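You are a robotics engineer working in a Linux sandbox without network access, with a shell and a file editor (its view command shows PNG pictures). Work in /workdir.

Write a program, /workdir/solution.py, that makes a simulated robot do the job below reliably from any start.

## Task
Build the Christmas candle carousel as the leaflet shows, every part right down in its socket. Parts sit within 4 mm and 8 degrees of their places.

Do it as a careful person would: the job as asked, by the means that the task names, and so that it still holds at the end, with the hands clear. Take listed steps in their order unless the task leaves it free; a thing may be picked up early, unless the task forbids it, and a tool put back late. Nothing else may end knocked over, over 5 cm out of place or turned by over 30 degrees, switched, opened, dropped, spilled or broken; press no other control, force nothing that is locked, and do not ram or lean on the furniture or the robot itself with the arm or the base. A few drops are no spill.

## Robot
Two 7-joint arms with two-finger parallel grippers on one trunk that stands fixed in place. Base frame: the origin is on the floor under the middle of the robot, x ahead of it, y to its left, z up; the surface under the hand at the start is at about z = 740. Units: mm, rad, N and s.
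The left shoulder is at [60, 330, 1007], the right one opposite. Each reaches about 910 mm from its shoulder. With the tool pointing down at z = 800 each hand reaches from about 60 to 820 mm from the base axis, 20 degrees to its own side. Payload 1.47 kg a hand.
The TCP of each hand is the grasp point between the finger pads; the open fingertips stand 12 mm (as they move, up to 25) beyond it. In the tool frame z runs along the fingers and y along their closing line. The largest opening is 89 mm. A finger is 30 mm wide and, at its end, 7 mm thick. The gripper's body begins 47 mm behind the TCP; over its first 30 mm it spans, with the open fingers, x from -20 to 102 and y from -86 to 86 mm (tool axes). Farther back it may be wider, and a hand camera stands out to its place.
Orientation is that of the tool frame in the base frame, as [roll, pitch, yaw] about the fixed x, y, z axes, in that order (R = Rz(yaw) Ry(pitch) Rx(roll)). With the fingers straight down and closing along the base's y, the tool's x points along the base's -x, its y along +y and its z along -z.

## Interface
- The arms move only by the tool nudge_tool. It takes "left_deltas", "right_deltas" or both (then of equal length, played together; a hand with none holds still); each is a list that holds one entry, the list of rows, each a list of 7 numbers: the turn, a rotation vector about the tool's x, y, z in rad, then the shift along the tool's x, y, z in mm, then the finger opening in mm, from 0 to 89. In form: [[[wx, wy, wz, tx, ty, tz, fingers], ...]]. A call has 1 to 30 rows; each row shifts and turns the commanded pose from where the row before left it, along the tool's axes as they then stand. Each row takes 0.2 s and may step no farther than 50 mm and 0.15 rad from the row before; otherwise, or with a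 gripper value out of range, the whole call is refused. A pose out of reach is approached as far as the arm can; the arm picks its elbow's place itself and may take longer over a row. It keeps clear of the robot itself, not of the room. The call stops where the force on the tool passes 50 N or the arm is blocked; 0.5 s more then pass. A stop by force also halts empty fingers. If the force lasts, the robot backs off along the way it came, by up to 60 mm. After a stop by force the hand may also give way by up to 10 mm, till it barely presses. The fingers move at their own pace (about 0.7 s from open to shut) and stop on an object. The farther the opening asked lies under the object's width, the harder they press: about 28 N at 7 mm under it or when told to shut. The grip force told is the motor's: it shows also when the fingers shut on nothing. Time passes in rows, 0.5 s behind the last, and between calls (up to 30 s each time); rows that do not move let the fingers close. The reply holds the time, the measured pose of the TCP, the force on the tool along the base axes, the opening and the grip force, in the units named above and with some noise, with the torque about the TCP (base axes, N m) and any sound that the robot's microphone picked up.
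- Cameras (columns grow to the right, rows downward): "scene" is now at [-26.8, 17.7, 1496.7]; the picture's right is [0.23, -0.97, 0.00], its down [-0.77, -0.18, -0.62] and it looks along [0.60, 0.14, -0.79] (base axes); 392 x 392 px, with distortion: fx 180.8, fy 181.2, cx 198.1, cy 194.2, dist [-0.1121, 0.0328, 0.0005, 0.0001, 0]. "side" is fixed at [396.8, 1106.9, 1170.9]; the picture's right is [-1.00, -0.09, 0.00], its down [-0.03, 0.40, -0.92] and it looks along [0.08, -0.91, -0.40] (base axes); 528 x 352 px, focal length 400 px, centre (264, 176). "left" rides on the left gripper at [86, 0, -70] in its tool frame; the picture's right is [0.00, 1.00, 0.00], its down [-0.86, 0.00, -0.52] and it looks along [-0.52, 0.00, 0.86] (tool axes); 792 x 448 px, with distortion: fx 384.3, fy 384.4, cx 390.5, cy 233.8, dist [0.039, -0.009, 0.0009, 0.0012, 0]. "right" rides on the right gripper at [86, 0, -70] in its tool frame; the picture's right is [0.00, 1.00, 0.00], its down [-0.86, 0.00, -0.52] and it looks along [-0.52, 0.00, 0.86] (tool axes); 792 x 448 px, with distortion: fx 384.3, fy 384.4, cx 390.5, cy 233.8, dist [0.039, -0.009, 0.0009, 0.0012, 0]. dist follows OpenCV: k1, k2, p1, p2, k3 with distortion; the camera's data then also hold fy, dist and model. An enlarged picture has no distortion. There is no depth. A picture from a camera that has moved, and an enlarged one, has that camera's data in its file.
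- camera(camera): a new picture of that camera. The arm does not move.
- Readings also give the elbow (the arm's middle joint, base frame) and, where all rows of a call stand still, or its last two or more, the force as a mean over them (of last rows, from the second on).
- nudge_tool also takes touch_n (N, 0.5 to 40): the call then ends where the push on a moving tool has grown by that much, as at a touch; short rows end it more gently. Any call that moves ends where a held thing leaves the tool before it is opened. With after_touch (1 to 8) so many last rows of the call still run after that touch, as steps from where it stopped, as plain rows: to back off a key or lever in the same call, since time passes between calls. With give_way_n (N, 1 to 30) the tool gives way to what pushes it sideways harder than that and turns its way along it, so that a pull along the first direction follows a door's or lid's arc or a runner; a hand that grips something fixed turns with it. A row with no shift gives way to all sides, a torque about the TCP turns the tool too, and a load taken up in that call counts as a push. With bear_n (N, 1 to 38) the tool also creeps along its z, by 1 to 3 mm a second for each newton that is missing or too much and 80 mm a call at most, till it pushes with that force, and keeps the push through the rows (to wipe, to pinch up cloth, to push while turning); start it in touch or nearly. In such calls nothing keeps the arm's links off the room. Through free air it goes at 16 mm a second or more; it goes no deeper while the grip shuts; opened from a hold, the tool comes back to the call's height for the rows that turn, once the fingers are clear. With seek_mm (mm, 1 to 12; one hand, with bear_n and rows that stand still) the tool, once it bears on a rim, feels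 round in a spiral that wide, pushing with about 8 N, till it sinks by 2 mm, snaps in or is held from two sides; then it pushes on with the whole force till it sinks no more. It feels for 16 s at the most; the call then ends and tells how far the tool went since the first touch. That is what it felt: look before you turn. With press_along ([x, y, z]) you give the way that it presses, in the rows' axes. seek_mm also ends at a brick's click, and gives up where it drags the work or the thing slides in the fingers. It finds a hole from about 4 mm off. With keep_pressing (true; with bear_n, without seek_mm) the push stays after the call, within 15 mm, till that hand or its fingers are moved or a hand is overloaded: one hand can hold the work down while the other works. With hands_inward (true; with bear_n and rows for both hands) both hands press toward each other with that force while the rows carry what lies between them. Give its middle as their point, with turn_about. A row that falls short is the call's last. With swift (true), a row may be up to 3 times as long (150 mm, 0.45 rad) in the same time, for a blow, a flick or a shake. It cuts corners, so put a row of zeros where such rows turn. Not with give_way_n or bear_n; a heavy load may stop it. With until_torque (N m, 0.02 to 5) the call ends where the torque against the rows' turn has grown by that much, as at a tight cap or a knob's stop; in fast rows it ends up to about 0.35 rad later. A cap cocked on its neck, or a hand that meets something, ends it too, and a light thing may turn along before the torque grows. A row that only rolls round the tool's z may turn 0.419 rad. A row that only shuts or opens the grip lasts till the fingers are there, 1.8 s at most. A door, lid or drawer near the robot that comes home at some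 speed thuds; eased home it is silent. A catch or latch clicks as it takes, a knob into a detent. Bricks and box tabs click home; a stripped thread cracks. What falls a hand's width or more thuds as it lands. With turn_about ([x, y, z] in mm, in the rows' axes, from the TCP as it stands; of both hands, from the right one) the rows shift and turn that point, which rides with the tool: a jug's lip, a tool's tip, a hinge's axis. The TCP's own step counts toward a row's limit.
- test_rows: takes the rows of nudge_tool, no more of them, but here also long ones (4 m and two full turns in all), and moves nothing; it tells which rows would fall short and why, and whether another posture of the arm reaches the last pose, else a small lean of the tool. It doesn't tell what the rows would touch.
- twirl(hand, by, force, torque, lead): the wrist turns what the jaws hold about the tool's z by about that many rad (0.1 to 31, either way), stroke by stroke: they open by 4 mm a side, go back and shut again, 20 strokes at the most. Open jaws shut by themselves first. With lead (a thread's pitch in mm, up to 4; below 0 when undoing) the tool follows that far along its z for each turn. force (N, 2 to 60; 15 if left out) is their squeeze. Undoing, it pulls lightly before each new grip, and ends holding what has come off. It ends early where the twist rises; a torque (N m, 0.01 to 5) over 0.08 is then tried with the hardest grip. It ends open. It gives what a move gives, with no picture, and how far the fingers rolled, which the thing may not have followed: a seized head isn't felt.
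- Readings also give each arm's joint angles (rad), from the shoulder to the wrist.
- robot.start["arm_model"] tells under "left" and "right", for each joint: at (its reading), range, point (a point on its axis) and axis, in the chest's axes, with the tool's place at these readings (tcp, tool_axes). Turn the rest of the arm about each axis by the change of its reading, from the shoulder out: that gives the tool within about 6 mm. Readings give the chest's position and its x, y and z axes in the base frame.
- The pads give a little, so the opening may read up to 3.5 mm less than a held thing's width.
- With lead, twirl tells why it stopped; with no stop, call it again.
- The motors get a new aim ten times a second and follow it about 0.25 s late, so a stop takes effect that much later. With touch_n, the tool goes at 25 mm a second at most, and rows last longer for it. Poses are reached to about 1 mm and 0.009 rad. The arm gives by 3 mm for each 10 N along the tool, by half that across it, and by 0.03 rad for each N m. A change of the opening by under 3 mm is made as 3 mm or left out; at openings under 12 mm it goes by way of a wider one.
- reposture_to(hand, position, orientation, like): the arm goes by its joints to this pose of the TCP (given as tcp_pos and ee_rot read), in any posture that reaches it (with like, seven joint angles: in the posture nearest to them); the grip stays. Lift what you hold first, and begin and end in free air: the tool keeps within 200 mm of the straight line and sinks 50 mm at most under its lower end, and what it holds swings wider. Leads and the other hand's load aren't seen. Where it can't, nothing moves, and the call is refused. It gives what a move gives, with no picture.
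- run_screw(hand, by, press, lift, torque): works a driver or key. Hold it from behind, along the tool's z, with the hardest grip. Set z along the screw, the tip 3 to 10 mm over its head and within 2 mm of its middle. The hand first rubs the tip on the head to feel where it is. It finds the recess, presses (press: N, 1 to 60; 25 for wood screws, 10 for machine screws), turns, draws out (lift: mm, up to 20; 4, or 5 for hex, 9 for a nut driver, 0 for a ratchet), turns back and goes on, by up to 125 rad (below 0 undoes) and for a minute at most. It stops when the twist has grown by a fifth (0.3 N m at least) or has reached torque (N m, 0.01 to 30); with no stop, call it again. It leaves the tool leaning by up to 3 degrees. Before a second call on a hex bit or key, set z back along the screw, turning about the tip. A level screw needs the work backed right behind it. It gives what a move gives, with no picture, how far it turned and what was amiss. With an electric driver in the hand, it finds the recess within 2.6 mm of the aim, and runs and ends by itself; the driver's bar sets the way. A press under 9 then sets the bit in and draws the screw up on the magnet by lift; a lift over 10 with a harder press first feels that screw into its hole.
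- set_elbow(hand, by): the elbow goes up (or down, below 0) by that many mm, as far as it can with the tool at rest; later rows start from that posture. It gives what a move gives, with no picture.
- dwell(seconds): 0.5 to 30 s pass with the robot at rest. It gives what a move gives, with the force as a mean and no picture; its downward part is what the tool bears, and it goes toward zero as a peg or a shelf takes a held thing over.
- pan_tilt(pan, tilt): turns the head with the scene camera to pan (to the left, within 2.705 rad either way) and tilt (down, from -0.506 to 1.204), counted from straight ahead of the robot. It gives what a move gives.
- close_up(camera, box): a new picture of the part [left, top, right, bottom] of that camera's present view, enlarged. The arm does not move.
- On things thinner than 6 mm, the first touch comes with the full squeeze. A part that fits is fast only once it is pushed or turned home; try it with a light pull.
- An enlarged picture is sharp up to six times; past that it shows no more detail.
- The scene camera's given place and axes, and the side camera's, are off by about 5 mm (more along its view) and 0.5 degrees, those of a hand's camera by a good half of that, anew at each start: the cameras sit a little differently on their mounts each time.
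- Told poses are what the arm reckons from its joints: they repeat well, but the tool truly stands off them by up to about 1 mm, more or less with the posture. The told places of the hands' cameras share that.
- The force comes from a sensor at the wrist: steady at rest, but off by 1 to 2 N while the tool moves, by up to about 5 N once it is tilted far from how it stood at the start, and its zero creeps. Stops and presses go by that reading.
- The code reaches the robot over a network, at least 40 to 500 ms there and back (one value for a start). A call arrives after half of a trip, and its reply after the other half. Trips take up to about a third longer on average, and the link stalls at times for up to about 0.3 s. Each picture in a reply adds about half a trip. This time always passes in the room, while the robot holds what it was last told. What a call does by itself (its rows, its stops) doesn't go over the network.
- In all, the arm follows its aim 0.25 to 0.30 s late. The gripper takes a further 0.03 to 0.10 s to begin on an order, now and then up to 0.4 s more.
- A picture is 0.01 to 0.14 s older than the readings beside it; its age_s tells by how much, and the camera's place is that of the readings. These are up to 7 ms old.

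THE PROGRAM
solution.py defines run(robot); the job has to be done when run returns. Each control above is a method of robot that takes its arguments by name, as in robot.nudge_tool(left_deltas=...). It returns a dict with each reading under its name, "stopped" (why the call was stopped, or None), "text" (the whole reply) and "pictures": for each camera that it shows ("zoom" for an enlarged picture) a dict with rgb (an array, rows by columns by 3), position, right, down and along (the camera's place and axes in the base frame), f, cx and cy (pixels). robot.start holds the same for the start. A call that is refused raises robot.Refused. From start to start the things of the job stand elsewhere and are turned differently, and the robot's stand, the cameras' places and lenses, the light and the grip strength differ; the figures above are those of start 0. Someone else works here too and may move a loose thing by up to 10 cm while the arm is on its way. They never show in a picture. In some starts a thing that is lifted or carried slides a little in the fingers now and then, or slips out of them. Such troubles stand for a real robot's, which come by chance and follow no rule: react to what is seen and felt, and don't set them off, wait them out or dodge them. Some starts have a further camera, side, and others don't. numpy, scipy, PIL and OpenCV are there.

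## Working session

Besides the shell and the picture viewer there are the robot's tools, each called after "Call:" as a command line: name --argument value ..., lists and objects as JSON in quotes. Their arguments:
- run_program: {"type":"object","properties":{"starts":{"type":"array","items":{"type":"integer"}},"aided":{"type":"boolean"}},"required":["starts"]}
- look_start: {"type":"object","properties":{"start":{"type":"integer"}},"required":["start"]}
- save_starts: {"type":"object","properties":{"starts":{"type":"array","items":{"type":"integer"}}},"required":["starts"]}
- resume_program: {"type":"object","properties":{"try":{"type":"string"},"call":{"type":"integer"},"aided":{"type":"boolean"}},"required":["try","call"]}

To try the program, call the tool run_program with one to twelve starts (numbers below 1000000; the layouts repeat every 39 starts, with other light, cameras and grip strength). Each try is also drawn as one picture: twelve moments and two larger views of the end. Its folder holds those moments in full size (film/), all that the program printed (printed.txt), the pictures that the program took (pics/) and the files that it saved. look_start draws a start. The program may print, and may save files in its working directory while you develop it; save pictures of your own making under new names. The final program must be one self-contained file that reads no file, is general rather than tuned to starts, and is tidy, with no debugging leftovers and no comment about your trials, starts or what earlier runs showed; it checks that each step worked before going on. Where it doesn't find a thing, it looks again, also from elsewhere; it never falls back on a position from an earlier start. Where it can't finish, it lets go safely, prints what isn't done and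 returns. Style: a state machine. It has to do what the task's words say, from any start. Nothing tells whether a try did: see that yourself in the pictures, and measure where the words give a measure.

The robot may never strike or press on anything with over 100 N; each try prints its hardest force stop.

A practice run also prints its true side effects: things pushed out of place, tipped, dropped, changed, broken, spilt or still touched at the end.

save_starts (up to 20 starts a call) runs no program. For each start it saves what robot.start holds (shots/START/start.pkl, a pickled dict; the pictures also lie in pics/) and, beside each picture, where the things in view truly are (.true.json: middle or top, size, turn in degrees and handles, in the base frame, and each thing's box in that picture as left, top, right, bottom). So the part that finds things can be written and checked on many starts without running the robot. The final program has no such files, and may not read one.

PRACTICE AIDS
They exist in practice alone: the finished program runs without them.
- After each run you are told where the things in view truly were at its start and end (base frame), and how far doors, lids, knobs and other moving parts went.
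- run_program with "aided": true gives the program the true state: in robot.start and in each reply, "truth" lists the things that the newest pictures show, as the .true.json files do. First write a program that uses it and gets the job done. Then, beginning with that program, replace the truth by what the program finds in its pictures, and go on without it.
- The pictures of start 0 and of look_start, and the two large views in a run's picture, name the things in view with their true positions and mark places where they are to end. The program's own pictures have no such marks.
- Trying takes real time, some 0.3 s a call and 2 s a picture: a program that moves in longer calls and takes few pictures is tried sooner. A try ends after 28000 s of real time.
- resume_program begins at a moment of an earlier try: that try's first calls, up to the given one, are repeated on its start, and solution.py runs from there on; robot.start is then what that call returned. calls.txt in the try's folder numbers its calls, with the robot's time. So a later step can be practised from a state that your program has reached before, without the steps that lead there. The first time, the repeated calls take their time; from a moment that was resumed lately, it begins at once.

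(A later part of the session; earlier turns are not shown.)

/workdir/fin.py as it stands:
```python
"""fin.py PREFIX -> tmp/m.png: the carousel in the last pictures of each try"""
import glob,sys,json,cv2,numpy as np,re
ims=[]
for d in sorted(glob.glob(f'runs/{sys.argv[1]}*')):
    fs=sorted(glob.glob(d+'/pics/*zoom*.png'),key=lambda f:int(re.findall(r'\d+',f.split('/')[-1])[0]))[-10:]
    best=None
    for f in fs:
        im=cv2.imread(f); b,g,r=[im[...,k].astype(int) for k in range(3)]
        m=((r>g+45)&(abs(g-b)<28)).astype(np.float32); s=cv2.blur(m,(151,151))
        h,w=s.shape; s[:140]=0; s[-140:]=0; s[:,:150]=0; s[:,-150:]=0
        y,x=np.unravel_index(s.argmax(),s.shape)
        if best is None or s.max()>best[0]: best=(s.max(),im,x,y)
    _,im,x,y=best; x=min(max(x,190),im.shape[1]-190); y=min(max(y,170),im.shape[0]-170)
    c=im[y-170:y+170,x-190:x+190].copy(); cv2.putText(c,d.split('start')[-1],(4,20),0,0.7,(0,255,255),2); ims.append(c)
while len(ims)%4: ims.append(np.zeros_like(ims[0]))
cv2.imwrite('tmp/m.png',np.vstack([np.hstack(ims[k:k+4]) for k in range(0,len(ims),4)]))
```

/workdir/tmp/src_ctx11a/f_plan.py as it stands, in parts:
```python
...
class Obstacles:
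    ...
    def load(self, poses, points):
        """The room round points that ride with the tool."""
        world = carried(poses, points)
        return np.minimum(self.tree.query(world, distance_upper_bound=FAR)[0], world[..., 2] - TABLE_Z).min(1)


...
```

Call:
run_program --starts '[1011,1012,1013,1014,1015,1016,1017,1018,1019,1020,1021,1022]'

```text
start 1011: the program ran to its end; ended at 1118 s after 634 calls; force stops 0; side effects: none; picture: runs/047_start1011/film.png
truly, at the start (base frame, mm): carousel base middle [569.0, 121.0, 761.0], turned -92.0 degrees; carousel post middle [677.0, 413.0, 814.0], turned -76.0 degrees; small red candle middle [630.0, 402.0, 783.0], turned -76.0 degrees; carousel post middle [688.0, 369.0, 814.0], turned -76.0 degrees; small red candle middle [641.0, 357.0, 783.0], turned -76.0 degrees; carousel post middle [699.0, 324.0, 814.0], turned -76.0 degrees; small red candle middle [652.0, 313.0, 783.0], turned -76.0 degrees; carousel post middle [710.0, 279.0, 814.0], turned -76.0 degrees; small red candle middle [663.0, 268.0, 783.0], turned -76.0 degrees; carousel turntable middle [459.0, 333.0, 832.0], turned 91.0 degrees; little fir tree middle [735.0, -86.0, 769.0], turned -139.0 degrees; little fir tree middle [404.0, -254.0, 769.0], turned 108.0 degrees; little fir tree middle [375.0, -18.0, 769.0], turned -85.0 degrees; carousel cross middle [500.0, 471.0, 746.0], turned -175.0 degrees; carousel hub middle [315.0, -273.0, 750.0], turned 114.0 degrees; carousel vane middle [402.0, -117.0, 746.0], turned -74.0 degrees
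truly, at the end (base frame, mm): carousel base middle [569.0, 121.0, 761.0], turned -92.0 degrees; carousel post middle [521.0, 172.0, 829.0], turned -89.0 degrees; small red candle middle [571.0, 207.0, 798.0], turned -8.0 degrees; carousel post middle [519.0, 74.0, 829.0], turned -92.0 degrees; small red candle middle [566.0, 36.0, 798.0], turned -97.0 degrees; carousel post middle [619.0, 169.0, 829.0], turned -16.0 degrees; small red candle middle [654.0, 119.0, 798.0], turned -14.0 degrees; carousel post middle [616.0, 71.0, 829.0], turned -62.0 degrees; small red candle middle [483.0, 123.0, 798.0], turned 103.0 degrees; carousel turntable middle [569.0, 121.0, 852.0], turned 57.0 degrees; little fir tree middle [568.0, 90.0, 819.0], turned -7.0 degrees; little fir tree middle [596.0, 136.0, 820.0], turned -67.0 degrees; little fir tree middle [543.0, 138.0, 819.0], turned 17.0 degrees; carousel cross middle [569.0, 121.0, 890.0], turned 88.0 degrees; carousel hub middle [568.0, 121.0, 941.0], turned 165.0 degrees; carousel vane middle [635.0, 103.0, 952.0], turned -15.0 degrees
The carousel is built.

start 1012: the program ran to its end; ended at 1035 s after 675 calls; force stops 0; side effects: none; picture: runs/047_start1012/film.png
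truly, at the start (base frame, mm): carousel base middle [573.0, 64.0, 761.0], turned -99.0 degrees; carousel post middle [660.0, 406.0, 814.0], turned -92.0 degrees; small red candle middle [612.0, 407.0, 783.0], turned -92.0 degrees; carousel post middle [659.0, 360.0, 814.0], turned -92.0 degrees; small red candle middle [611.0, 361.0, 783.0], turned -92.0 degrees; carousel post middle [658.0, 314.0, 814.0], turned -92.0 degrees; small red candle middle [610.0, 316.0, 783.0], turned -92.0 degrees; carousel post middle [657.0, 268.0, 814.0], turned -92.0 degrees; small red candle middle [609.0, 270.0, 783.0], turned -92.0 degrees; carousel turntable middle [519.0, 230.0, 823.0], turned 88.0 degrees; little fir tree middle [410.0, 42.0, 769.0], turned 79.0 degrees; little fir tree middle [418.0, -137.0, 769.0], turned -68.0 degrees; little fir tree middle [440.0, -376.0, 769.0], turned -97.0 degrees; carousel cross middle [489.0, 477.0, 746.0], turned 105.0 degrees; carousel hub middle [471.0, -304.0, 750.0], turned -51.0 degrees; carousel vane middle [561.0, -119.0, 762.0], turned 90.0 degrees
truly, at the end (base frame, mm): carousel base middle [573.0, 65.0, 761.0], turned -100.0 degrees; carousel post middle [534.0, 121.0, 829.0], turned -129.0 degrees; small red candle middle [589.0, 149.0, 798.0], turned -86.0 degrees; carousel post middle [629.0, 104.0, 829.0], turned -146.0 degrees; small red candle middle [490.0, 80.0, 798.0], turned 103.0 degrees; carousel post middle [612.0, 8.0, 829.0], turned -56.0 degrees; small red candle middle [558.0, -19.0, 798.0], turned 100.0 degrees; carousel post middle [516.0, 26.0, 829.0], turned -103.0 degrees; small red candle middle [657.0, 50.0, 798.0], turned -27.0 degrees; carousel turntable middle [573.0, 65.0, 852.0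], turned 77.0 degrees; little fir tree middle [582.0, 35.0, 819.0], turned 32.0 degrees; little fir tree middle [594.0, 88.0, 820.0], turned 69.0 degrees; little fir tree middle [542.0, 72.0, 819.0], turned 78.0 degrees; carousel cross middle [573.0, 65.0, 890.0], turned -10.0 degrees; carousel hub middle [572.0, 64.0, 941.0], turned 6.0 degrees; carousel vane middle [530.0, 120.0, 951.0], turned 126.0 degrees
The carousel is built.

start 1013: the program ran to its end; ended at 1256 s after 723 calls; force stops 0; side effects: none; picture: runs/047_start1013/film.png
truly, at the start (base frame, mm): carousel base middle [629.0, 186.0, 761.0], turned -80.0 degrees; carousel post middle [705.0, 501.0, 814.0], turned -87.0 degrees; small red candle middle [658.0, 498.0, 783.0], turned -87.0 degrees; carousel post middle [708.0, 455.0, 814.0], turned -87.0 degrees; small red candle middle [660.0, 452.0, 783.0], turned -87.0 degrees; carousel post middle [711.0, 409.0, 814.0], turned -87.0 degrees; small red candle middle [663.0, 406.0, 783.0], turned -87.0 degrees; carousel post middle [714.0, 363.0, 814.0], turned -87.0 degrees; small red candle middle [666.0, 360.0, 783.0], turned -87.0 degrees; carousel turntable middle [478.0, 399.0, 832.0], turned 22.0 degrees; little fir tree middle [409.0, 79.0, 769.0], turned 74.0 degrees; little fir tree middle [449.0, -56.0, 769.0], turned -123.0 degrees; little fir tree middle [393.0, -5.0, 769.0], turned -173.0 degrees; carousel cross middle [480.0, 571.0, 746.0], turned 170.0 degrees; carousel hub middle [425.0, -215.0, 750.0], turned 19.0 degrees; carousel vane middle [538.0, 7.0, 746.0], turned 133.0 degrees
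truly, at the end (base frame, mm): carousel base middle [629.0, 186.0, 761.0], turned -80.0 degrees; carousel post middle [669.0, 243.0, 829.0], turned -95.0 degrees; small red candle middle [546.0, 172.0, 798.0], turned 93.0 degrees; carousel post middle [685.0, 147.0, 829.0], turned -166.0 degrees; small red candle middle [615.0, 270.0, 798.0], turned -65.0 degrees; carousel post middle [572.0, 226.0, 829.0], turned -94.0 degrees; small red candle middle [712.0, 201.0, 798.0], turned -158.0 degrees; carousel post middle [589.0, 130.0, 829.0], turned 116.0 degrees; small red candle middle [643.0, 103.0, 798.0], turned -163.0 degrees; carousel turntable middle [629.0, 187.0, 852.0], turned -4.0 degrees; little fir tree middle [601.0, 174.0, 819.0], turned -35.0 degrees; little fir tree middle [632.0, 218.0, 819.0], turned 14.0 degrees; little fir tree middle [655.0, 170.0, 820.0], turned -175.0 degrees; carousel cross middle [629.0, 186.0, 890.0], turned 100.0 degrees; carousel hub middle [628.0, 187.0, 941.0], turned 55.0 degrees; carousel vane middle [668.0, 244.0, 952.0], turned 55.0 degrees
RELEASE: the vane at [754, -212, 751] is not where it was
The carousel is built.

start 1014: the program ran to its end; ended at 1480 s after 806 calls; force stops 0; side effects: none; picture: runs/047_start1014/film.png
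truly, at the start (base frame, mm): carousel base middle [559.0, 158.0, 761.0], turned -78.0 degrees; carousel post middle [654.0, 509.0, 814.0], turned -74.0 degrees; small red candle middle [608.0, 496.0, 783.0], turned -74.0 degrees; carousel post middle [666.0, 464.0, 814.0], turned -74.0 degrees; small red candle middle [620.0, 452.0, 783.0], turned -74.0 degrees; carousel post middle [679.0, 420.0, 814.0], turned -74.0 degrees; small red candle middle [632.0, 407.0, 783.0], turned -74.0 degrees; carousel post middle [691.0, 376.0, 814.0], turned -74.0 degrees; small red candle middle [645.0, 363.0, 783.0], turned -74.0 degrees; carousel turntable middle [481.0, 387.0, 832.0], turned 96.0 degrees; little fir tree middle [354.0, -141.0, 769.0], turned -85.0 degrees; little fir tree middle [401.0, 76.0, 769.0], turned -96.0 degrees; little fir tree middle [377.0, -52.0, 769.0], turned 57.0 degrees; carousel cross middle [445.0, 568.0, 746.0], turned -48.0 degrees; carousel hub middle [429.0, -289.0, 750.0], turned 32.0 degrees; carousel vane middle [417.0, -169.0, 746.0], turned 73.0 degrees
truly, at the end (base frame, mm): carousel base middle [560.0, 158.0, 761.0], turned -78.0 degrees; carousel post middle [502.0, 195.0, 829.0], turned -92.0 degrees; small red candle middle [542.0, 241.0, 798.0], turned -58.0 degrees; carousel post middle [597.0, 216.0, 829.0], turned -18.0 degrees; small red candle middle [477.0, 140.0, 798.0], turned 104.0 degrees; carousel post middle [617.0, 120.0, 829.0], turned -36.0 degrees; small red candle middle [643.0, 175.0, 798.0], turned 0.0 degrees; carousel post middle [522.0, 101.0, 829.0], turned -80.0 degrees; small red candle middle [577.0, 75.0, 798.0], turned -152.0 degrees; carousel turntable middle [559.0, 158.0, 852.0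], turned 70.0 degrees; little fir tree middle [531.0, 169.0, 819.0], turned 39.0 degrees; little fir tree middle [564.0, 128.0, 819.0], turned -138.0 degrees; little fir tree middle [583.0, 178.0, 820.0], turned 151.0 degrees; carousel cross middle [560.0, 158.0, 890.0], turned -168.0 degrees; carousel hub middle [558.0, 158.0, 941.0], turned 71.0 degrees; carousel vane middle [513.0, 210.0, 951.0], turned 131.0 degrees
INSERT: the vane does not find its seat
RELEASE: the right hand did not arrive: out of reach
The carousel is built.

start 1015: the program ran to its end; ended at 966 s after 609 calls; force stops 0; side effects: none; picture: runs/047_start1015/film.png
truly, at the start (base frame, mm): carousel base middle [517.0, 145.0, 761.0], turned -92.0 degrees; carousel post middle [600.0, 445.0, 814.0], turned -80.0 degrees; small red candle middle [553.0, 437.0, 783.0], turned -80.0 degrees; carousel post middle [608.0, 399.0, 814.0], turned -80.0 degrees; small red candle middle [561.0, 391.0, 783.0], turned -80.0 degrees; carousel post middle [616.0, 354.0, 814.0], turned -80.0 degrees; small red candle middle [568.0, 346.0, 783.0], turned -80.0 degrees; carousel post middle [623.0, 309.0, 814.0], turned -80.0 degrees; small red candle middle [576.0, 301.0, 783.0], turned -80.0 degrees; carousel turntable middle [410.0, 330.0, 837.0], turned -99.0 degrees; little fir tree middle [388.0, -68.0, 769.0], turned 164.0 degrees; little fir tree middle [380.0, 136.0, 769.0], turned -13.0 degrees; little fir tree middle [538.0, 6.0, 769.0], turned 96.0 degrees; carousel cross middle [413.0, 549.0, 746.0], turned 136.0 degrees; carousel hub middle [396.0, -218.0, 750.0], turned 12.0 degrees; carousel vane middle [511.0, -95.0, 762.0], turned 98.0 degrees
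truly, at the end (base frame, mm): carousel base middle [517.0, 145.0, 761.0], turned -92.0 degrees; carousel post middle [564.0, 95.0, 829.0], turned 165.0 degrees; small red candle middle [601.0, 142.0, 798.0], turned -171.0 degrees; carousel post middle [466.0, 98.0, 829.0], turned -94.0 degrees; small red candle middle [431.0, 148.0, 798.0], turned 90.0 degrees; carousel post middle [469.0, 195.0, 829.0], turned -106.0 degrees; small red candle middle [519.0, 230.0, 798.0], turned 71.0 degrees; carousel post middle [567.0, 192.0, 829.0], turned -31.0 degrees; small red candle middle [514.0, 60.0, 798.0], turned -122.0 degrees; carousel turntable middle [517.0, 145.0, 852.0], turned -122.0 degrees; little fir tree middle [489.0, 131.0, 819.0], turned 68.0 degrees; little fir tree middle [544.0, 128.0, 820.0], turned 86.0 degrees; little fir tree middle [518.0, 176.0, 820.0], turned -125.0 degrees; carousel cross middle [517.0, 145.0, 890.0], turned 88.0 degrees; carousel hub middle [516.0, 144.0, 941.0], turned 60.0 degrees; carousel vane middle [481.0, 204.0, 951.0], turned 119.0 degrees
The carousel is built.

start 1016: the program ran to its end; ended at 1076 s after 655 calls; force stops 0; side effects: none; picture: runs/047_start1016/film.png
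truly, at the start (base frame, mm): carousel base middle [509.0, 14.0, 761.0], turned -81.0 degrees; carousel post middle [650.0, 322.0, 814.0], turned -88.0 degrees; small red candle middle [602.0, 320.0, 783.0], turned -88.0 degrees; carousel post middle [652.0, 276.0, 814.0], turned -88.0 degrees; small red candle middle [604.0, 274.0, 783.0], turned -88.0 degrees; carousel post middle [653.0, 230.0, 814.0], turned -88.0 degrees; small red candle middle [605.0, 228.0, 783.0], turned -88.0 degrees; carousel post middle [655.0, 184.0, 814.0], turned -88.0 degrees; small red candle middle [607.0, 182.0, 783.0], turned -88.0 degrees; carousel turntable middle [716.0, 443.0, 832.0], turned 85.0 degrees; little fir tree middle [352.0, 10.0, 769.0], turned 130.0 degrees; little fir tree middle [407.0, -155.0, 769.0], turned -49.0 degrees; little fir tree middle [422.0, -208.0, 769.0], turned -142.0 degrees; carousel cross middle [465.0, 365.0, 746.0], turned 57.0 degrees; carousel hub middle [369.0, -319.0, 750.0], turned 179.0 degrees; carousel vane middle [452.0, -316.0, 746.0], turned -110.0 degrees
truly, at the end (base frame, mm): carousel base middle [509.0, 14.0, 761.0], turned -81.0 degrees; carousel post middle [453.0, 55.0, 829.0], turned -144.0 degrees; small red candle middle [496.0, 98.0, 798.0], turned 11.0 degrees; carousel post middle [469.0, -42.0, 829.0], turned -72.0 degrees; small red candle middle [593.0, 28.0, 798.0], turned -2.0 degrees; carousel post middle [549.0, 70.0, 829.0], turned -22.0 degrees; small red candle middle [426.0, 0.0, 798.0], turned 111.0 degrees; carousel post middle [565.0, -26.0, 829.0], turned -68.0 degrees; small red candle middle [523.0, -70.0, 798.0], turned -116.0 degrees; carousel turntable middle [509.0, 14.0, 852.0],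 turned 37.0 degrees; little fir tree middle [490.0, 38.0, 819.0], turned -156.0 degrees; little fir tree middle [540.0, 19.0, 820.0], turned 58.0 degrees; little fir tree middle [496.0, -15.0, 819.0], turned 83.0 degrees; carousel cross middle [510.0, 14.0, 890.0], turned 9.0 degrees; carousel hub middle [508.0, 14.0, 941.0], turned -142.0 degrees; carousel vane middle [563.0, 57.0, 952.0], turned 38.0 degrees
The carousel is built.

start 1017: the program ran to its end; ended at 1279 s after 781 calls; force stops 1, the hardest at 50 N; side effects: none; picture: runs/047_start1017/film.png
truly, at the start (base frame, mm): carousel base middle [633.0, 165.0, 761.0], turned -95.0 degrees; carousel post middle [745.0, 462.0, 814.0], turned -116.0 degrees; small red candle middle [702.0, 483.0, 783.0], turned -116.0 degrees; carousel post middle [725.0, 421.0, 814.0], turned -116.0 degrees; small red candle middle [682.0, 442.0, 783.0], turned -116.0 degrees; carousel post middle [705.0, 380.0, 814.0], turned -116.0 degrees; small red candle middle [662.0, 401.0, 783.0], turned -116.0 degrees; carousel post middle [685.0, 338.0, 814.0], turned -116.0 degrees; small red candle middle [642.0, 359.0, 783.0], turned -116.0 degrees; carousel turntable middle [458.0, 204.0, 832.0], turned 178.0 degrees; little fir tree middle [514.0, -52.0, 769.0], turned 78.0 degrees; little fir tree middle [490.0, 76.0, 769.0], turned -59.0 degrees; little fir tree middle [442.0, -175.0, 769.0], turned 35.0 degrees; carousel cross middle [615.0, 640.0, 746.0], turned 29.0 degrees; carousel hub middle [519.0, -241.0, 750.0], turned 10.0 degrees; carousel vane middle [611.0, -69.0, 762.0], turned 90.0 degrees
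truly, at the end (base frame, mm): carousel base middle [633.0, 165.0, 761.0], turned -95.0 degrees; carousel post middle [677.0, 112.0, 829.0], turned -91.0 degrees; small red candle middle [640.0, 250.0, 798.0], turned -121.0 degrees; carousel post middle [685.0, 210.0, 829.0], turned 52.0 degrees; small red candle middle [548.0, 172.0, 798.0], turned 19.0 degrees; carousel post middle [580.0, 121.0, 829.0], turned 173.0 degrees; small red candle middle [625.0, 81.0, 798.0], turned 89.0 degrees; carousel post middle [588.0, 218.0, 829.0], turned -138.0 degrees; small red candle middle [717.0, 158.0, 798.0], turned -166.0 degrees; carousel turntable middle [633.0, 164.0, 852.0], turned 176.0 degrees; little fir tree middle [661.0, 178.0, 820.0], turned 127.0 degrees; little fir tree middle [631.0, 134.0, 819.0], turned -115.0 degrees; little fir tree middle [607.0, 182.0, 820.0], turned -61.0 degrees; carousel cross middle [633.0, 165.0, 890.0], turned -5.0 degrees; carousel hub middle [633.0, 163.0, 941.0], turned 41.0 degrees; carousel vane middle [619.0, 231.0, 952.0], turned 101.0 degrees
PICK: the fingers did not shut on the vane at [754, -228, 746]
The carousel is built.

start 1018: the program ran to its end; ended at 1424 s after 789 calls; force stops 0; side effects: none; picture: runs/047_start1018/film.png
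truly, at the start (base frame, mm): carousel base middle [573.0, 175.0, 761.0], turned -93.0 degrees; carousel post middle [651.0, 499.0, 814.0], turned -54.0 degrees; small red candle middle [612.0, 471.0, 783.0], turned -54.0 degrees; carousel post middle [678.0, 462.0, 814.0], turned -54.0 degrees; small red candle middle [639.0, 434.0, 783.0], turned -54.0 degrees; carousel post middle [705.0, 425.0, 814.0], turned -54.0 degrees; small red candle middle [666.0, 396.0, 783.0], turned -54.0 degrees; carousel post middle [732.0, 387.0, 814.0], turned -54.0 degrees; small red candle middle [693.0, 359.0, 783.0], turned -54.0 degrees; carousel turntable middle [461.0, 412.0, 832.0], turned 129.0 degrees; little fir tree middle [405.0, 162.0, 769.0], turned -106.0 degrees; little fir tree middle [766.0, 87.0, 769.0], turned 22.0 degrees; little fir tree middle [599.0, -250.0, 769.0], turned 135.0 degrees; carousel cross middle [601.0, 625.0, 746.0], turned 76.0 degrees; carousel hub middle [445.0, -122.0, 750.0], turned 177.0 degrees; carousel vane middle [552.0, 5.0, 746.0], turned 134.0 degrees
truly, at the end (base frame, mm): carousel base middle [573.0, 174.0, 761.0], turned -93.0 degrees; carousel post middle [527.0, 226.0, 829.0], turned -92.0 degrees; small red candle middle [658.0, 170.0, 798.0], turned -33.0 degrees; carousel post middle [522.0, 129.0, 829.0], turned -91.0 degrees; small red candle middle [569.0, 89.0, 798.0], turned -99.0 degrees; carousel post middle [619.0, 123.0, 829.0], turned -35.0 degrees; carousel post middle [625.0, 220.0, 829.0], turned 46.0 degrees; small red candle middle [488.0, 179.0, 798.0], turned 67.0 degrees; carousel turntable middle [573.0, 174.0, 852.0], turned 42.0 degrees; little fir tree middle [563.0, 145.0, 819.0], turned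 176.0 degrees; little fir tree middle [604.0, 181.0, 820.0], turned -86.0 degrees; little fir tree middle [552.0, 197.0, 819.0], turned -90.0 degrees; carousel cross middle [573.0, 174.0, 890.0], turned -3.0 degrees; carousel hub middle [572.0, 174.0, 941.0], turned -152.0 degrees; carousel vane middle [630.0, 137.0, 951.0], turned -32.0 degrees; carousel vane middle [574.0, 243.0, 951.0], turned 88.0 degrees
PICK: the turntable has slipped from the left hand
INSERT: the vane at [734, 0, 747] has been moved
The carousel is built.

start 1019: the program ran to its end; ended at 1277 s after 690 calls; force stops 0; side effects: none; picture: runs/047_start1019/film.png
truly, at the start (base frame, mm): carousel base middle [564.0, 133.0, 761.0], turned 177.0 degrees; carousel post middle [706.0, 475.0, 814.0], turned -107.0 degrees; small red candle middle [660.0, 489.0, 783.0], turned -107.0 degrees; carousel post middle [693.0, 431.0, 814.0], turned -107.0 degrees; small red candle middle [647.0, 445.0, 783.0], turned -107.0 degrees; carousel post middle [680.0, 387.0, 814.0], turned -107.0 degrees; small red candle middle [634.0, 400.0, 783.0], turned -107.0 degrees; carousel post middle [667.0, 343.0, 814.0], turned -107.0 degrees; small red candle middle [621.0, 356.0, 783.0], turned -107.0 degrees; carousel turntable middle [501.0, 319.0, 832.0], turned -2.0 degrees; little fir tree middle [541.0, -51.0, 769.0], turned -61.0 degrees; little fir tree middle [480.0, -51.0, 769.0], turned 96.0 degrees; little fir tree middle [426.0, 40.0, 769.0], turned 97.0 degrees; carousel cross middle [438.0, 575.0, 746.0], turned -175.0 degrees; carousel hub middle [327.0, -158.0, 750.0], turned -131.0 degrees; carousel vane middle [745.0, -127.0, 746.0], turned -46.0 degrees
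truly, at the end (base frame, mm): carousel base middle [564.0, 133.0, 761.0], turned 177.0 degrees; carousel post middle [610.0, 82.0, 829.0], turned 178.0 degrees; small red candle middle [568.0, 218.0, 798.0], turned -99.0 degrees; carousel post middle [518.0, 184.0, 829.0], turned -136.0 degrees; small red candle middle [479.0, 137.0, 798.0], turned 63.0 degrees; carousel post middle [513.0, 87.0, 829.0], turned 118.0 degrees; small red candle middle [650.0, 129.0, 798.0], turned -175.0 degrees; carousel post middle [615.0, 179.0, 829.0], turned 179.0 degrees; small red candle middle [560.0, 48.0, 798.0], turned 155.0 degrees; carousel turntable middle [564.0, 133.0, 852.0], turned -22.0 degrees; little fir tree middle [534.0, 129.0, 819.0], turned 88.0 degrees; little fir tree middle [584.0, 109.0, 820.0], turned 68.0 degrees; little fir tree middle [576.0, 162.0, 819.0], turned -132.0 degrees; carousel cross middle [564.0, 133.0, 890.0], turned 177.0 degrees; carousel hub middle [564.0, 133.0, 941.0], turned -93.0 degrees; carousel vane middle [626.0, 165.0, 951.0], turned 27.0 degrees
INSERT: the stand at [501, 319, 752] has been moved
The carousel is built.

start 1020: the program ran to its end; ended at 1199 s after 729 calls; force stops 0; side effects: none; picture: runs/047_start1020/film.png
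truly, at the start (base frame, mm): carousel base middle [675.0, 107.0, 761.0], turned -177.0 degrees; carousel post middle [751.0, 434.0, 814.0], turned -83.0 degrees; small red candle middle [703.0, 428.0, 783.0], turned -83.0 degrees; carousel post middle [756.0, 388.0, 814.0], turned -83.0 degrees; small red candle middle [708.0, 383.0, 783.0], turned -83.0 degrees; carousel post middle [761.0, 343.0, 814.0], turned -83.0 degrees; small red candle middle [714.0, 337.0, 783.0], turned -83.0 degrees; carousel post middle [767.0, 297.0, 814.0], turned -83.0 degrees; small red candle middle [719.0, 291.0, 783.0], turned -83.0 degrees; carousel turntable middle [471.0, 261.0, 832.0], turned -81.0 degrees; little fir tree middle [686.0, -38.0, 769.0], turned 91.0 degrees; little fir tree middle [533.0, -161.0, 769.0], turned 99.0 degrees; little fir tree middle [638.0, -287.0, 769.0], turned -66.0 degrees; carousel cross middle [581.0, 521.0, 746.0], turned 139.0 degrees; carousel hub middle [455.0, -148.0, 750.0], turned -15.0 degrees; carousel vane middle [475.0, 112.0, 746.0], turned 103.0 degrees
truly, at the end (base frame, mm): carousel base middle [614.0, 161.0, 761.0], turned -167.0 degrees; carousel post middle [555.0, 198.0, 829.0], turned -75.0 degrees; small red candle middle [531.0, 142.0, 798.0], turned 29.0 degrees; carousel post middle [577.0, 103.0, 829.0], turned -34.0 degrees; small red candle middle [633.0, 78.0, 798.0], turned -89.0 degrees; carousel post middle [651.0, 220.0, 829.0], turned 148.0 degrees; small red candle middle [697.0, 180.0, 798.0], turned -5.0 degrees; carousel post middle [672.0, 125.0, 829.0], turned 57.0 degrees; small red candle middle [595.0, 244.0, 798.0], turned -61.0 degrees; carousel turntable middle [615.0, 161.0, 852.0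], turned -92.0 degrees; little fir tree middle [599.0, 189.0, 820.0], turned 11.0 degrees; little fir tree middle [646.0, 160.0, 819.0], turned 59.0 degrees; little fir tree middle [598.0, 135.0, 820.0], turned 150.0 degrees; carousel cross middle [614.0, 161.0, 890.0], turned 103.0 degrees; carousel hub middle [616.0, 162.0, 941.0], turned 16.0 degrees; carousel vane middle [567.0, 210.0, 951.0], turned 136.0 degrees
The carousel is built.

start 1021: the program ran to its end; ended at 1311 s after 751 calls; force stops 0; side effects: none; picture: runs/047_start1021/film.png
truly, at the start (base frame, mm): carousel base middle [588.0, -8.0, 761.0], turned -74.0 degrees; carousel post middle [701.0, 351.0, 814.0], turned -77.0 degrees; small red candle middle [654.0, 340.0, 783.0], turned -77.0 degrees; carousel post middle [711.0, 307.0, 814.0], turned -77.0 degrees; small red candle middle [665.0, 296.0, 783.0], turned -77.0 degrees; carousel post middle [722.0, 262.0, 814.0], turned -77.0 degrees; small red candle middle [675.0, 251.0, 783.0], turned -77.0 degrees; carousel post middle [732.0, 217.0, 814.0], turned -77.0 degrees; small red candle middle [686.0, 206.0, 783.0], turned -77.0 degrees; carousel turntable middle [523.0, 196.0, 837.0], turned -64.0 degrees; little fir tree middle [500.0, -313.0, 769.0], turned -37.0 degrees; little fir tree middle [438.0, -297.0, 769.0], turned -57.0 degrees; little fir tree middle [404.0, -415.0, 769.0], turned 160.0 degrees; carousel cross middle [529.0, 406.0, 746.0], turned 163.0 degrees; carousel hub middle [505.0, -421.0, 750.0], turned 152.0 degrees; carousel vane middle [454.0, -235.0, 746.0], turned 172.0 degrees
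truly, at the end (base frame, mm): carousel base middle [542.0, -11.0, 761.0], turned -73.0 degrees; carousel post middle [510.0, -72.0, 829.0], turned -147.0 degrees; small red candle middle [461.0, -37.0, 798.0], turned 128.0 degrees; carousel post middle [574.0, 50.0, 829.0], turned 18.0 degrees; small red candle middle [568.0, -92.0, 798.0], turned -82.0 degrees; carousel post middle [481.0, 21.0, 829.0], turned -117.0 degrees; small red candle middle [517.0, 70.0, 798.0], turned 35.0 degrees; carousel post middle [604.0, -43.0, 829.0], turned -61.0 degrees; small red candle middle [624.0, 14.0, 798.0], turned 10.0 degrees; carousel turntable middle [542.0, -12.0, 852.0], turned -90.0 degrees; little fir tree middle [526.0, 15.0, 820.0], turned 87.0 degrees; little fir tree middle [527.0, -39.0, 819.0], turned 176.0 degrees; little fir tree middle [574.0, -11.0, 820.0], turned 152.0 degrees; carousel cross middle [542.0, -11.0, 890.0], turned 107.0 degrees; carousel hub middle [541.0, -13.0, 941.0], turned -162.0 degrees; carousel vane middle [556.0, 55.0, 952.0], turned 78.0 degrees
SURVEY: not found: candle
The carousel is built.

start 1022: the program ran to its end; ended at 1604 s after 857 calls; force stops 0; side effects: none; picture: runs/047_start1022/film.png
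truly, at the start (base frame, mm): carousel base middle [698.0, 68.0, 761.0], turned -94.0 degrees; carousel post middle [776.0, 450.0, 814.0], turned -100.0 degrees; small red candle middle [728.0, 458.0, 783.0], turned -100.0 degrees; carousel post middle [768.0, 404.0, 814.0], turned -100.0 degrees; small red candle middle [721.0, 412.0, 783.0], turned -100.0 degrees; carousel post middle [760.0, 359.0, 814.0], turned -100.0 degrees; small red candle middle [713.0, 367.0, 783.0], turned -100.0 degrees; carousel post middle [752.0, 314.0, 814.0], turned -100.0 degrees; small red candle middle [705.0, 322.0, 783.0], turned -100.0 degrees; carousel turntable middle [508.0, 192.0, 832.0], turned 70.0 degrees; little fir tree middle [845.0, -4.0, 769.0], turned 65.0 degrees; little fir tree middle [499.0, -341.0, 769.0], turned 88.0 degrees; little fir tree middle [519.0, -9.0, 769.0], turned 19.0 degrees; carousel cross middle [589.0, 524.0, 746.0], turned -2.0 degrees; carousel hub middle [564.0, -251.0, 750.0], turned 14.0 degrees; carousel vane middle [523.0, -130.0, 746.0], turned -133.0 degrees
truly, at the end (base frame, mm): carousel base middle [627.0, 76.0, 761.0], turned -84.0 degrees; carousel post middle [573.0, 120.0, 829.0], turned -130.0 degrees; small red candle middle [635.0, -8.0, 798.0], turned -87.0 degrees; carousel post middle [680.0, 33.0, 829.0], turned -179.0 degrees; small red candle middle [619.0, 161.0, 798.0], turned -101.0 degrees; carousel post middle [670.0, 130.0, 829.0], turned 138.0 degrees; small red candle middle [542.0, 68.0, 798.0], turned 154.0 degrees; carousel post middle [583.0, 23.0, 829.0], turned -113.0 degrees; small red candle middle [711.0, 85.0, 798.0], turned -129.0 degrees; carousel turntable middle [626.0, 76.0, 852.0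], turned 66.0 degrees; little fir tree middle [598.0, 89.0, 819.0], turned -108.0 degrees; little fir tree middle [630.0, 45.0, 820.0], turned 5.0 degrees; little fir tree middle [651.0, 95.0, 820.0], turned 124.0 degrees; carousel cross middle [627.0, 76.0, 890.0], turned -84.0 degrees; carousel hub middle [625.0, 77.0, 941.0], turned 66.0 degrees; carousel vane middle [584.0, 133.0, 950.0], turned 126.0 degrees
The carousel is built.
```

```bash
cd /workdir && python fin.py 047 && ls runs/047_start1017 runs/047_start1017/pics | head -20; grep -n "" runs/047_start1017/calls.txt | tail -3; cat runs/047_start1017/printed.txt
```

```text
runs/047_start1017:
calls.txt
film
film.png
pics
printed.txt
solution.py

runs/047_start1017/pics:
000_left.json
000_left.png
000_right.json
000_right.png
000_scene.json
000_scene.png
000_side.json
000_side.png
013_zoom.json
013_zoom.png
017_zoom.json
778:778 1259.1 s close_up
779:779 1277.5 s reposture_to
780:780 1278.8 s reposture_to
PICK: the fingers did not shut on the vane at [754, -228, 746]
The carousel is built.
```

View /workdir/tmp/m.png

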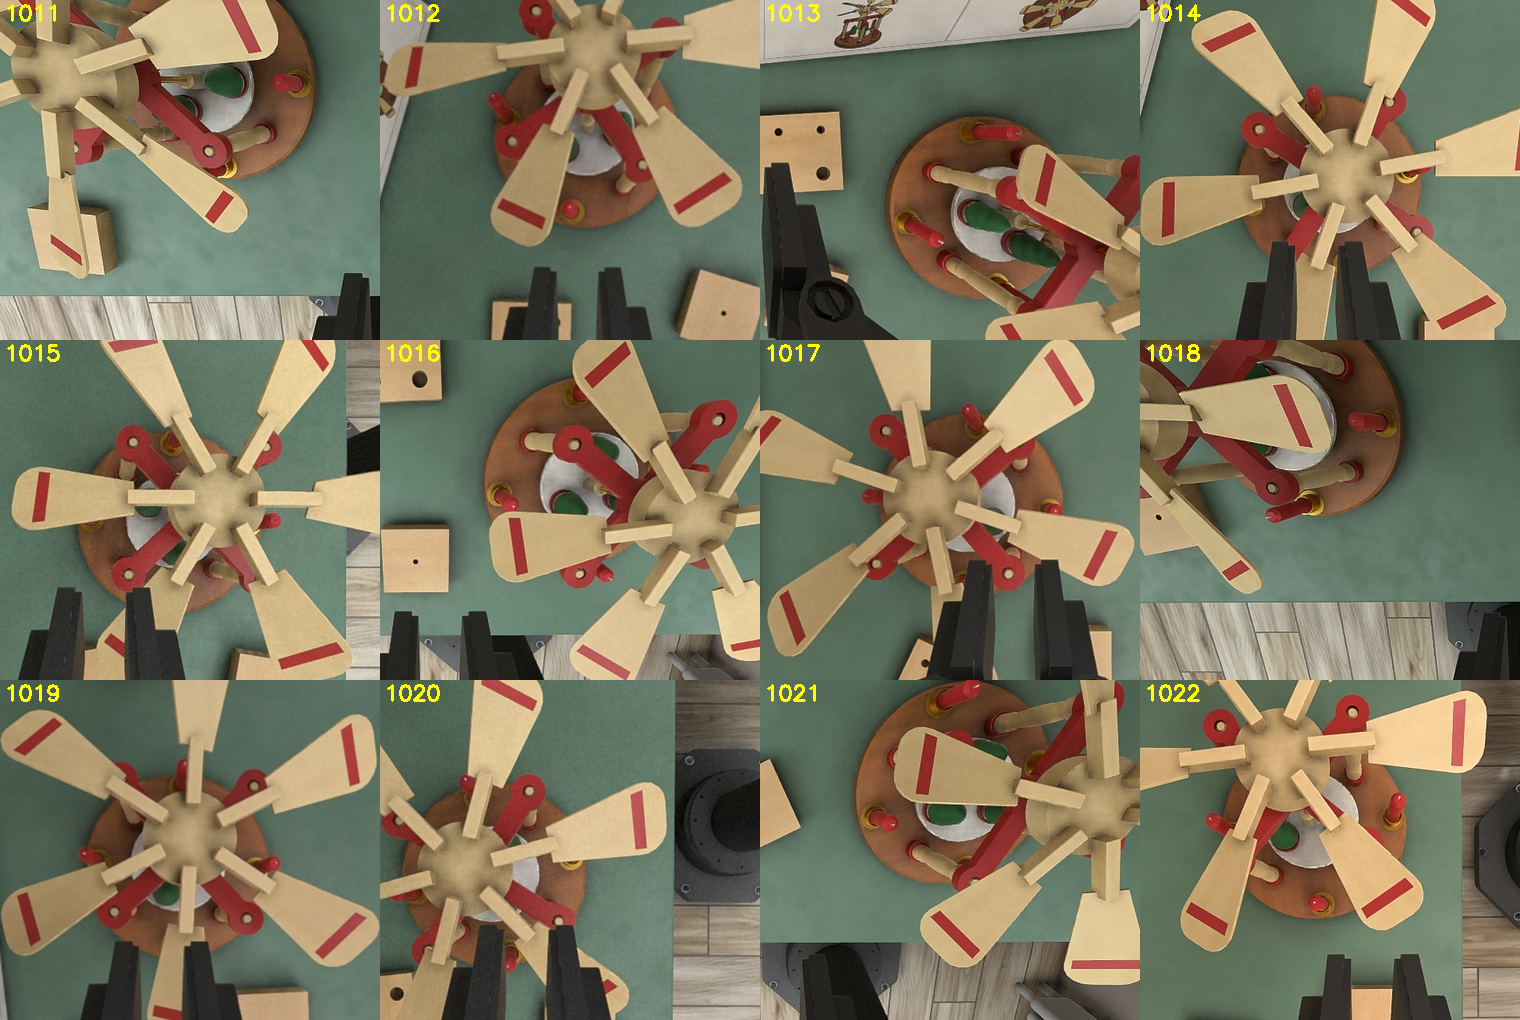

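View /workdir/runs/047_start1018/film.png

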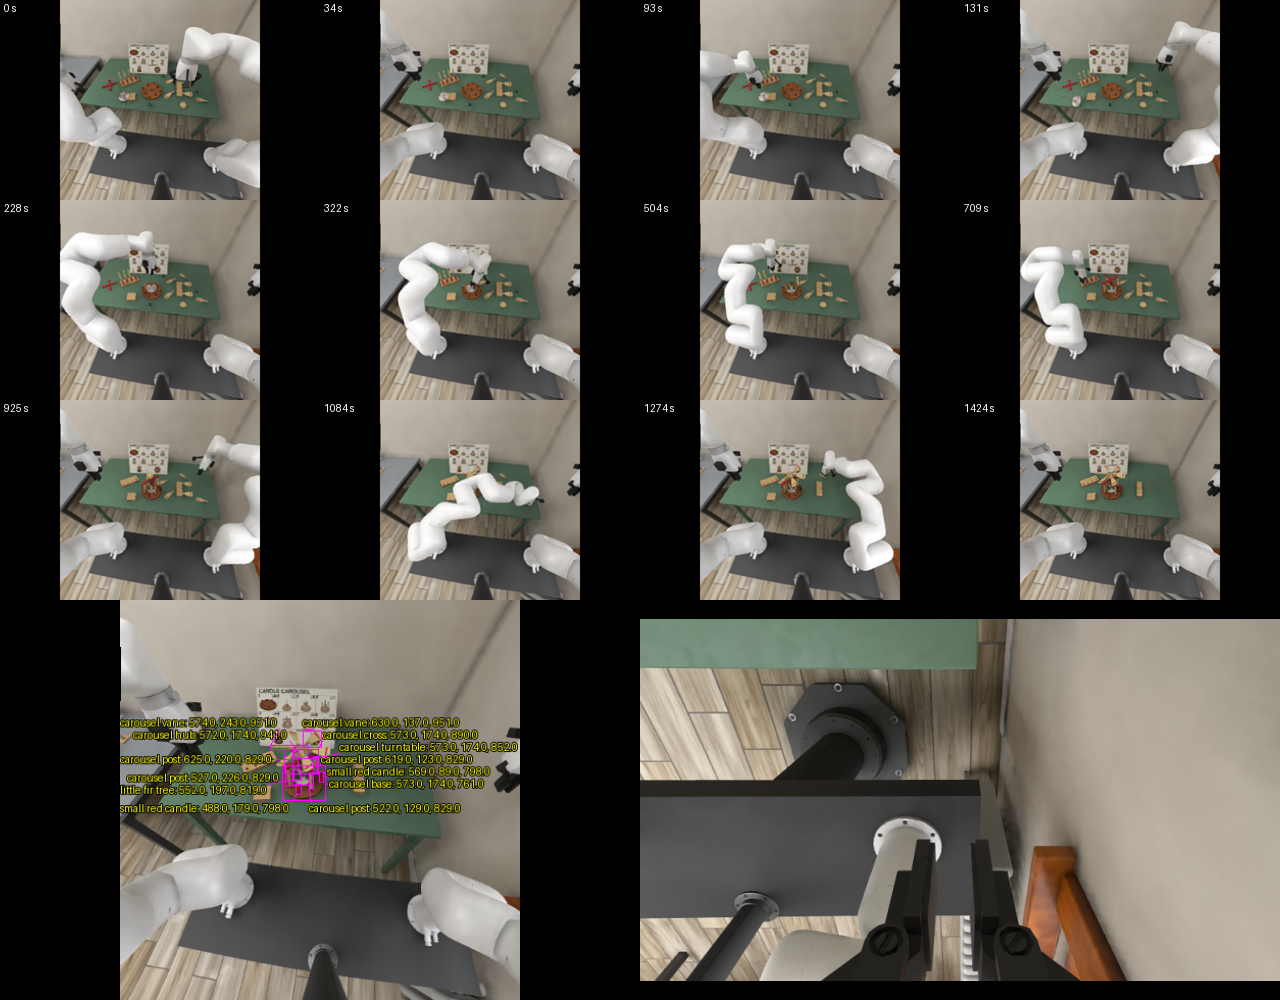

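```bash
cd /workdir && ls runs/047_start1018/film; cat fin.py; ls runs/047_start1018/pics | tail -24; cat runs/047_start1018/pics/$(ls runs/047_start1018/pics | grep json | tail -1)
```

```text
00_0s.png
01_34s.png
02_93s.png
03_131s.png
04_228s.png
05_322s.png
06_504s.png
07_709s.png
08_925s.png
09_1084s.png
10_1274s.png
11_1424s.png
"""fin.py PREFIX -> tmp/m.png: the carousel in the last pictures of each try"""
import glob,sys,json,cv2,numpy as np,re
ims=[]
for d in sorted(glob.glob(f'runs/{sys.argv[1]}*')):
    fs=sorted(glob.glob(d+'/pics/*zoom*.png'),key=lambda f:int(re.findall(r'\d+',f.split('/')[-1])[0]))[-10:]
    best=None
    for f in fs:
        im=cv2.imread(f); b,g,r=[im[...,k].astype(int) for k in range(3)]
        m=((r>g+45)&(abs(g-b)<28)).astype(np.float32); s=cv2.blur(m,(151,151))
        h,w=s.shape; s[:140]=0; s[-140:]=0; s[:,:150]=0; s[:,-150:]=0
        y,x=np.unravel_index(s.argmax(),s.shape)
        if best is None or s.max()>best[0]: best=(s.max(),im,x,y)
    _,im,x,y=best; x=min(max(x,190),im.shape[1]-190); y=min(max(y,170),im.shape[0]-170)
    c=im[y-170:y+170,x-190:x+190].copy(); cv2.putText(c,d.split('start')[-1],(4,20),0,0.7,(0,255,255),2); ims.append(c)
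while len(ims)%4: ims.append(np.zeros_like(ims[0]))
cv2.imwrite('tmp/m.png',np.vstack([np.hstack(ims[k:k+4]) for k in range(0,len(ims),4)]))
813_zoom.json
813_zoom.png
817_zoom.json
817_zoom.png
821_zoom.json
821_zoom.png
824_zoom.json
824_zoom.png
826_zoom.json
826_zoom.png
829_zoom.json
829_zoom.png
831_zoom.json
831_zoom.png
834_zoom.json
834_zoom.png
837_zoom.json
837_zoom.png
839_zoom.json
839_zoom.png
842_zoom.json
842_zoom.png
844_zoom.json
844_zoom.png
{"position": [556.1, -58.0, 1176.0], "right": [-0.0019, -1.0, -0.0017], "down": [-0.9393, 0.0012, 0.3429], "along": [-0.3429, 0.0022, -0.9393], "f": 388.2, "cx": 392.1, "cy": 233.3, "age_s": 0.035}
```

```bash
cd /workdir && cat > fin2.py <<'E'
"""fin2.py PREFIX -> tmp/m.png: whole-rotor crops; also measures the parts with the program's own fitter"""
import glob,sys,json,cv2,numpy as np,re
def cam(f):
    j=json.load(open(f[:-4]+'.json')); return j,np.array([j['right'],j['down'],j['along']])
ims=[]
for d in sorted(glob.glob(f'runs/{sys.argv[1]}*')):
    fs=sorted(glob.glob(d+'/pics/*zoom*.png'),key=lambda f:int(re.findall(r'\d+',f.split('/')[-1])[0]))[-10:]
    # base centre from brown pixels
    cs=[]
    for f in fs:
        j,R=cam(f); im=cv2.imread(f); b,g,r=[im[...,k].astype(float)+4 for k in range(3)]
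        v,u=np.nonzero((r>1.5*g)&(r>1.7*b)&(r>60))
        if len(u)<300: continue
        ray=np.c_[(u-j['cx'])/j['f'],(v-j['cy'])/j['f'],np.ones(len(u))]@R
        p=j['position']+ray*((790-j['position'][2])/ray[:,2:])
        p=p[(p[:,0]>380)&(p[:,0]<800)&(p[:,1]>-200)&(p[:,1]<400)]
        if len(p)>300: cs.append(np.median(p,0))
    c=np.median(cs,0); c[2]=950
    ring=c+125*np.c_[np.cos(np.arange(24)*np.pi/12),np.sin(np.arange(24)*np.pi/12),np.zeros(24)]
    opts=[]
    for f in fs:
        j,R=cam(f); s=(ring-j['position'])@R.T; uv=j['f']*s[:,:2]/s[:,2:]+[j['cx'],j['cy']]
        inside=(uv[:,0]>0)&(uv[:,0]<792)&(uv[:,1]>0)&(uv[:,1]<448)&~((abs(uv[:,0]-392)<70)&(uv[:,1]>290))
        opts.append((inside.mean(),f,uv))
    opts.sort(key=lambda o:-o[0]); _,f,uv=opts[0]
    im=cv2.imread(f); x=int(np.clip(uv[:,0].mean(),260,792-260))
    c=cv2.resize(im[:,x-260:x+260],None,fx=0.75,fy=0.75,interpolation=cv2.INTER_AREA); cv2.putText(c,d.split('start')[-1],(4,20),0,0.7,(0,255,255),2); ims.append(c)
while len(ims)%4: ims.append(np.zeros_like(ims[0]))
cv2.imwrite('tmp/m.png',np.vstack([np.hstack(ims[k:k+4]) for k in range(0,len(ims),4)]))
E
python fin2.py 047
```

```text
(no output)
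```

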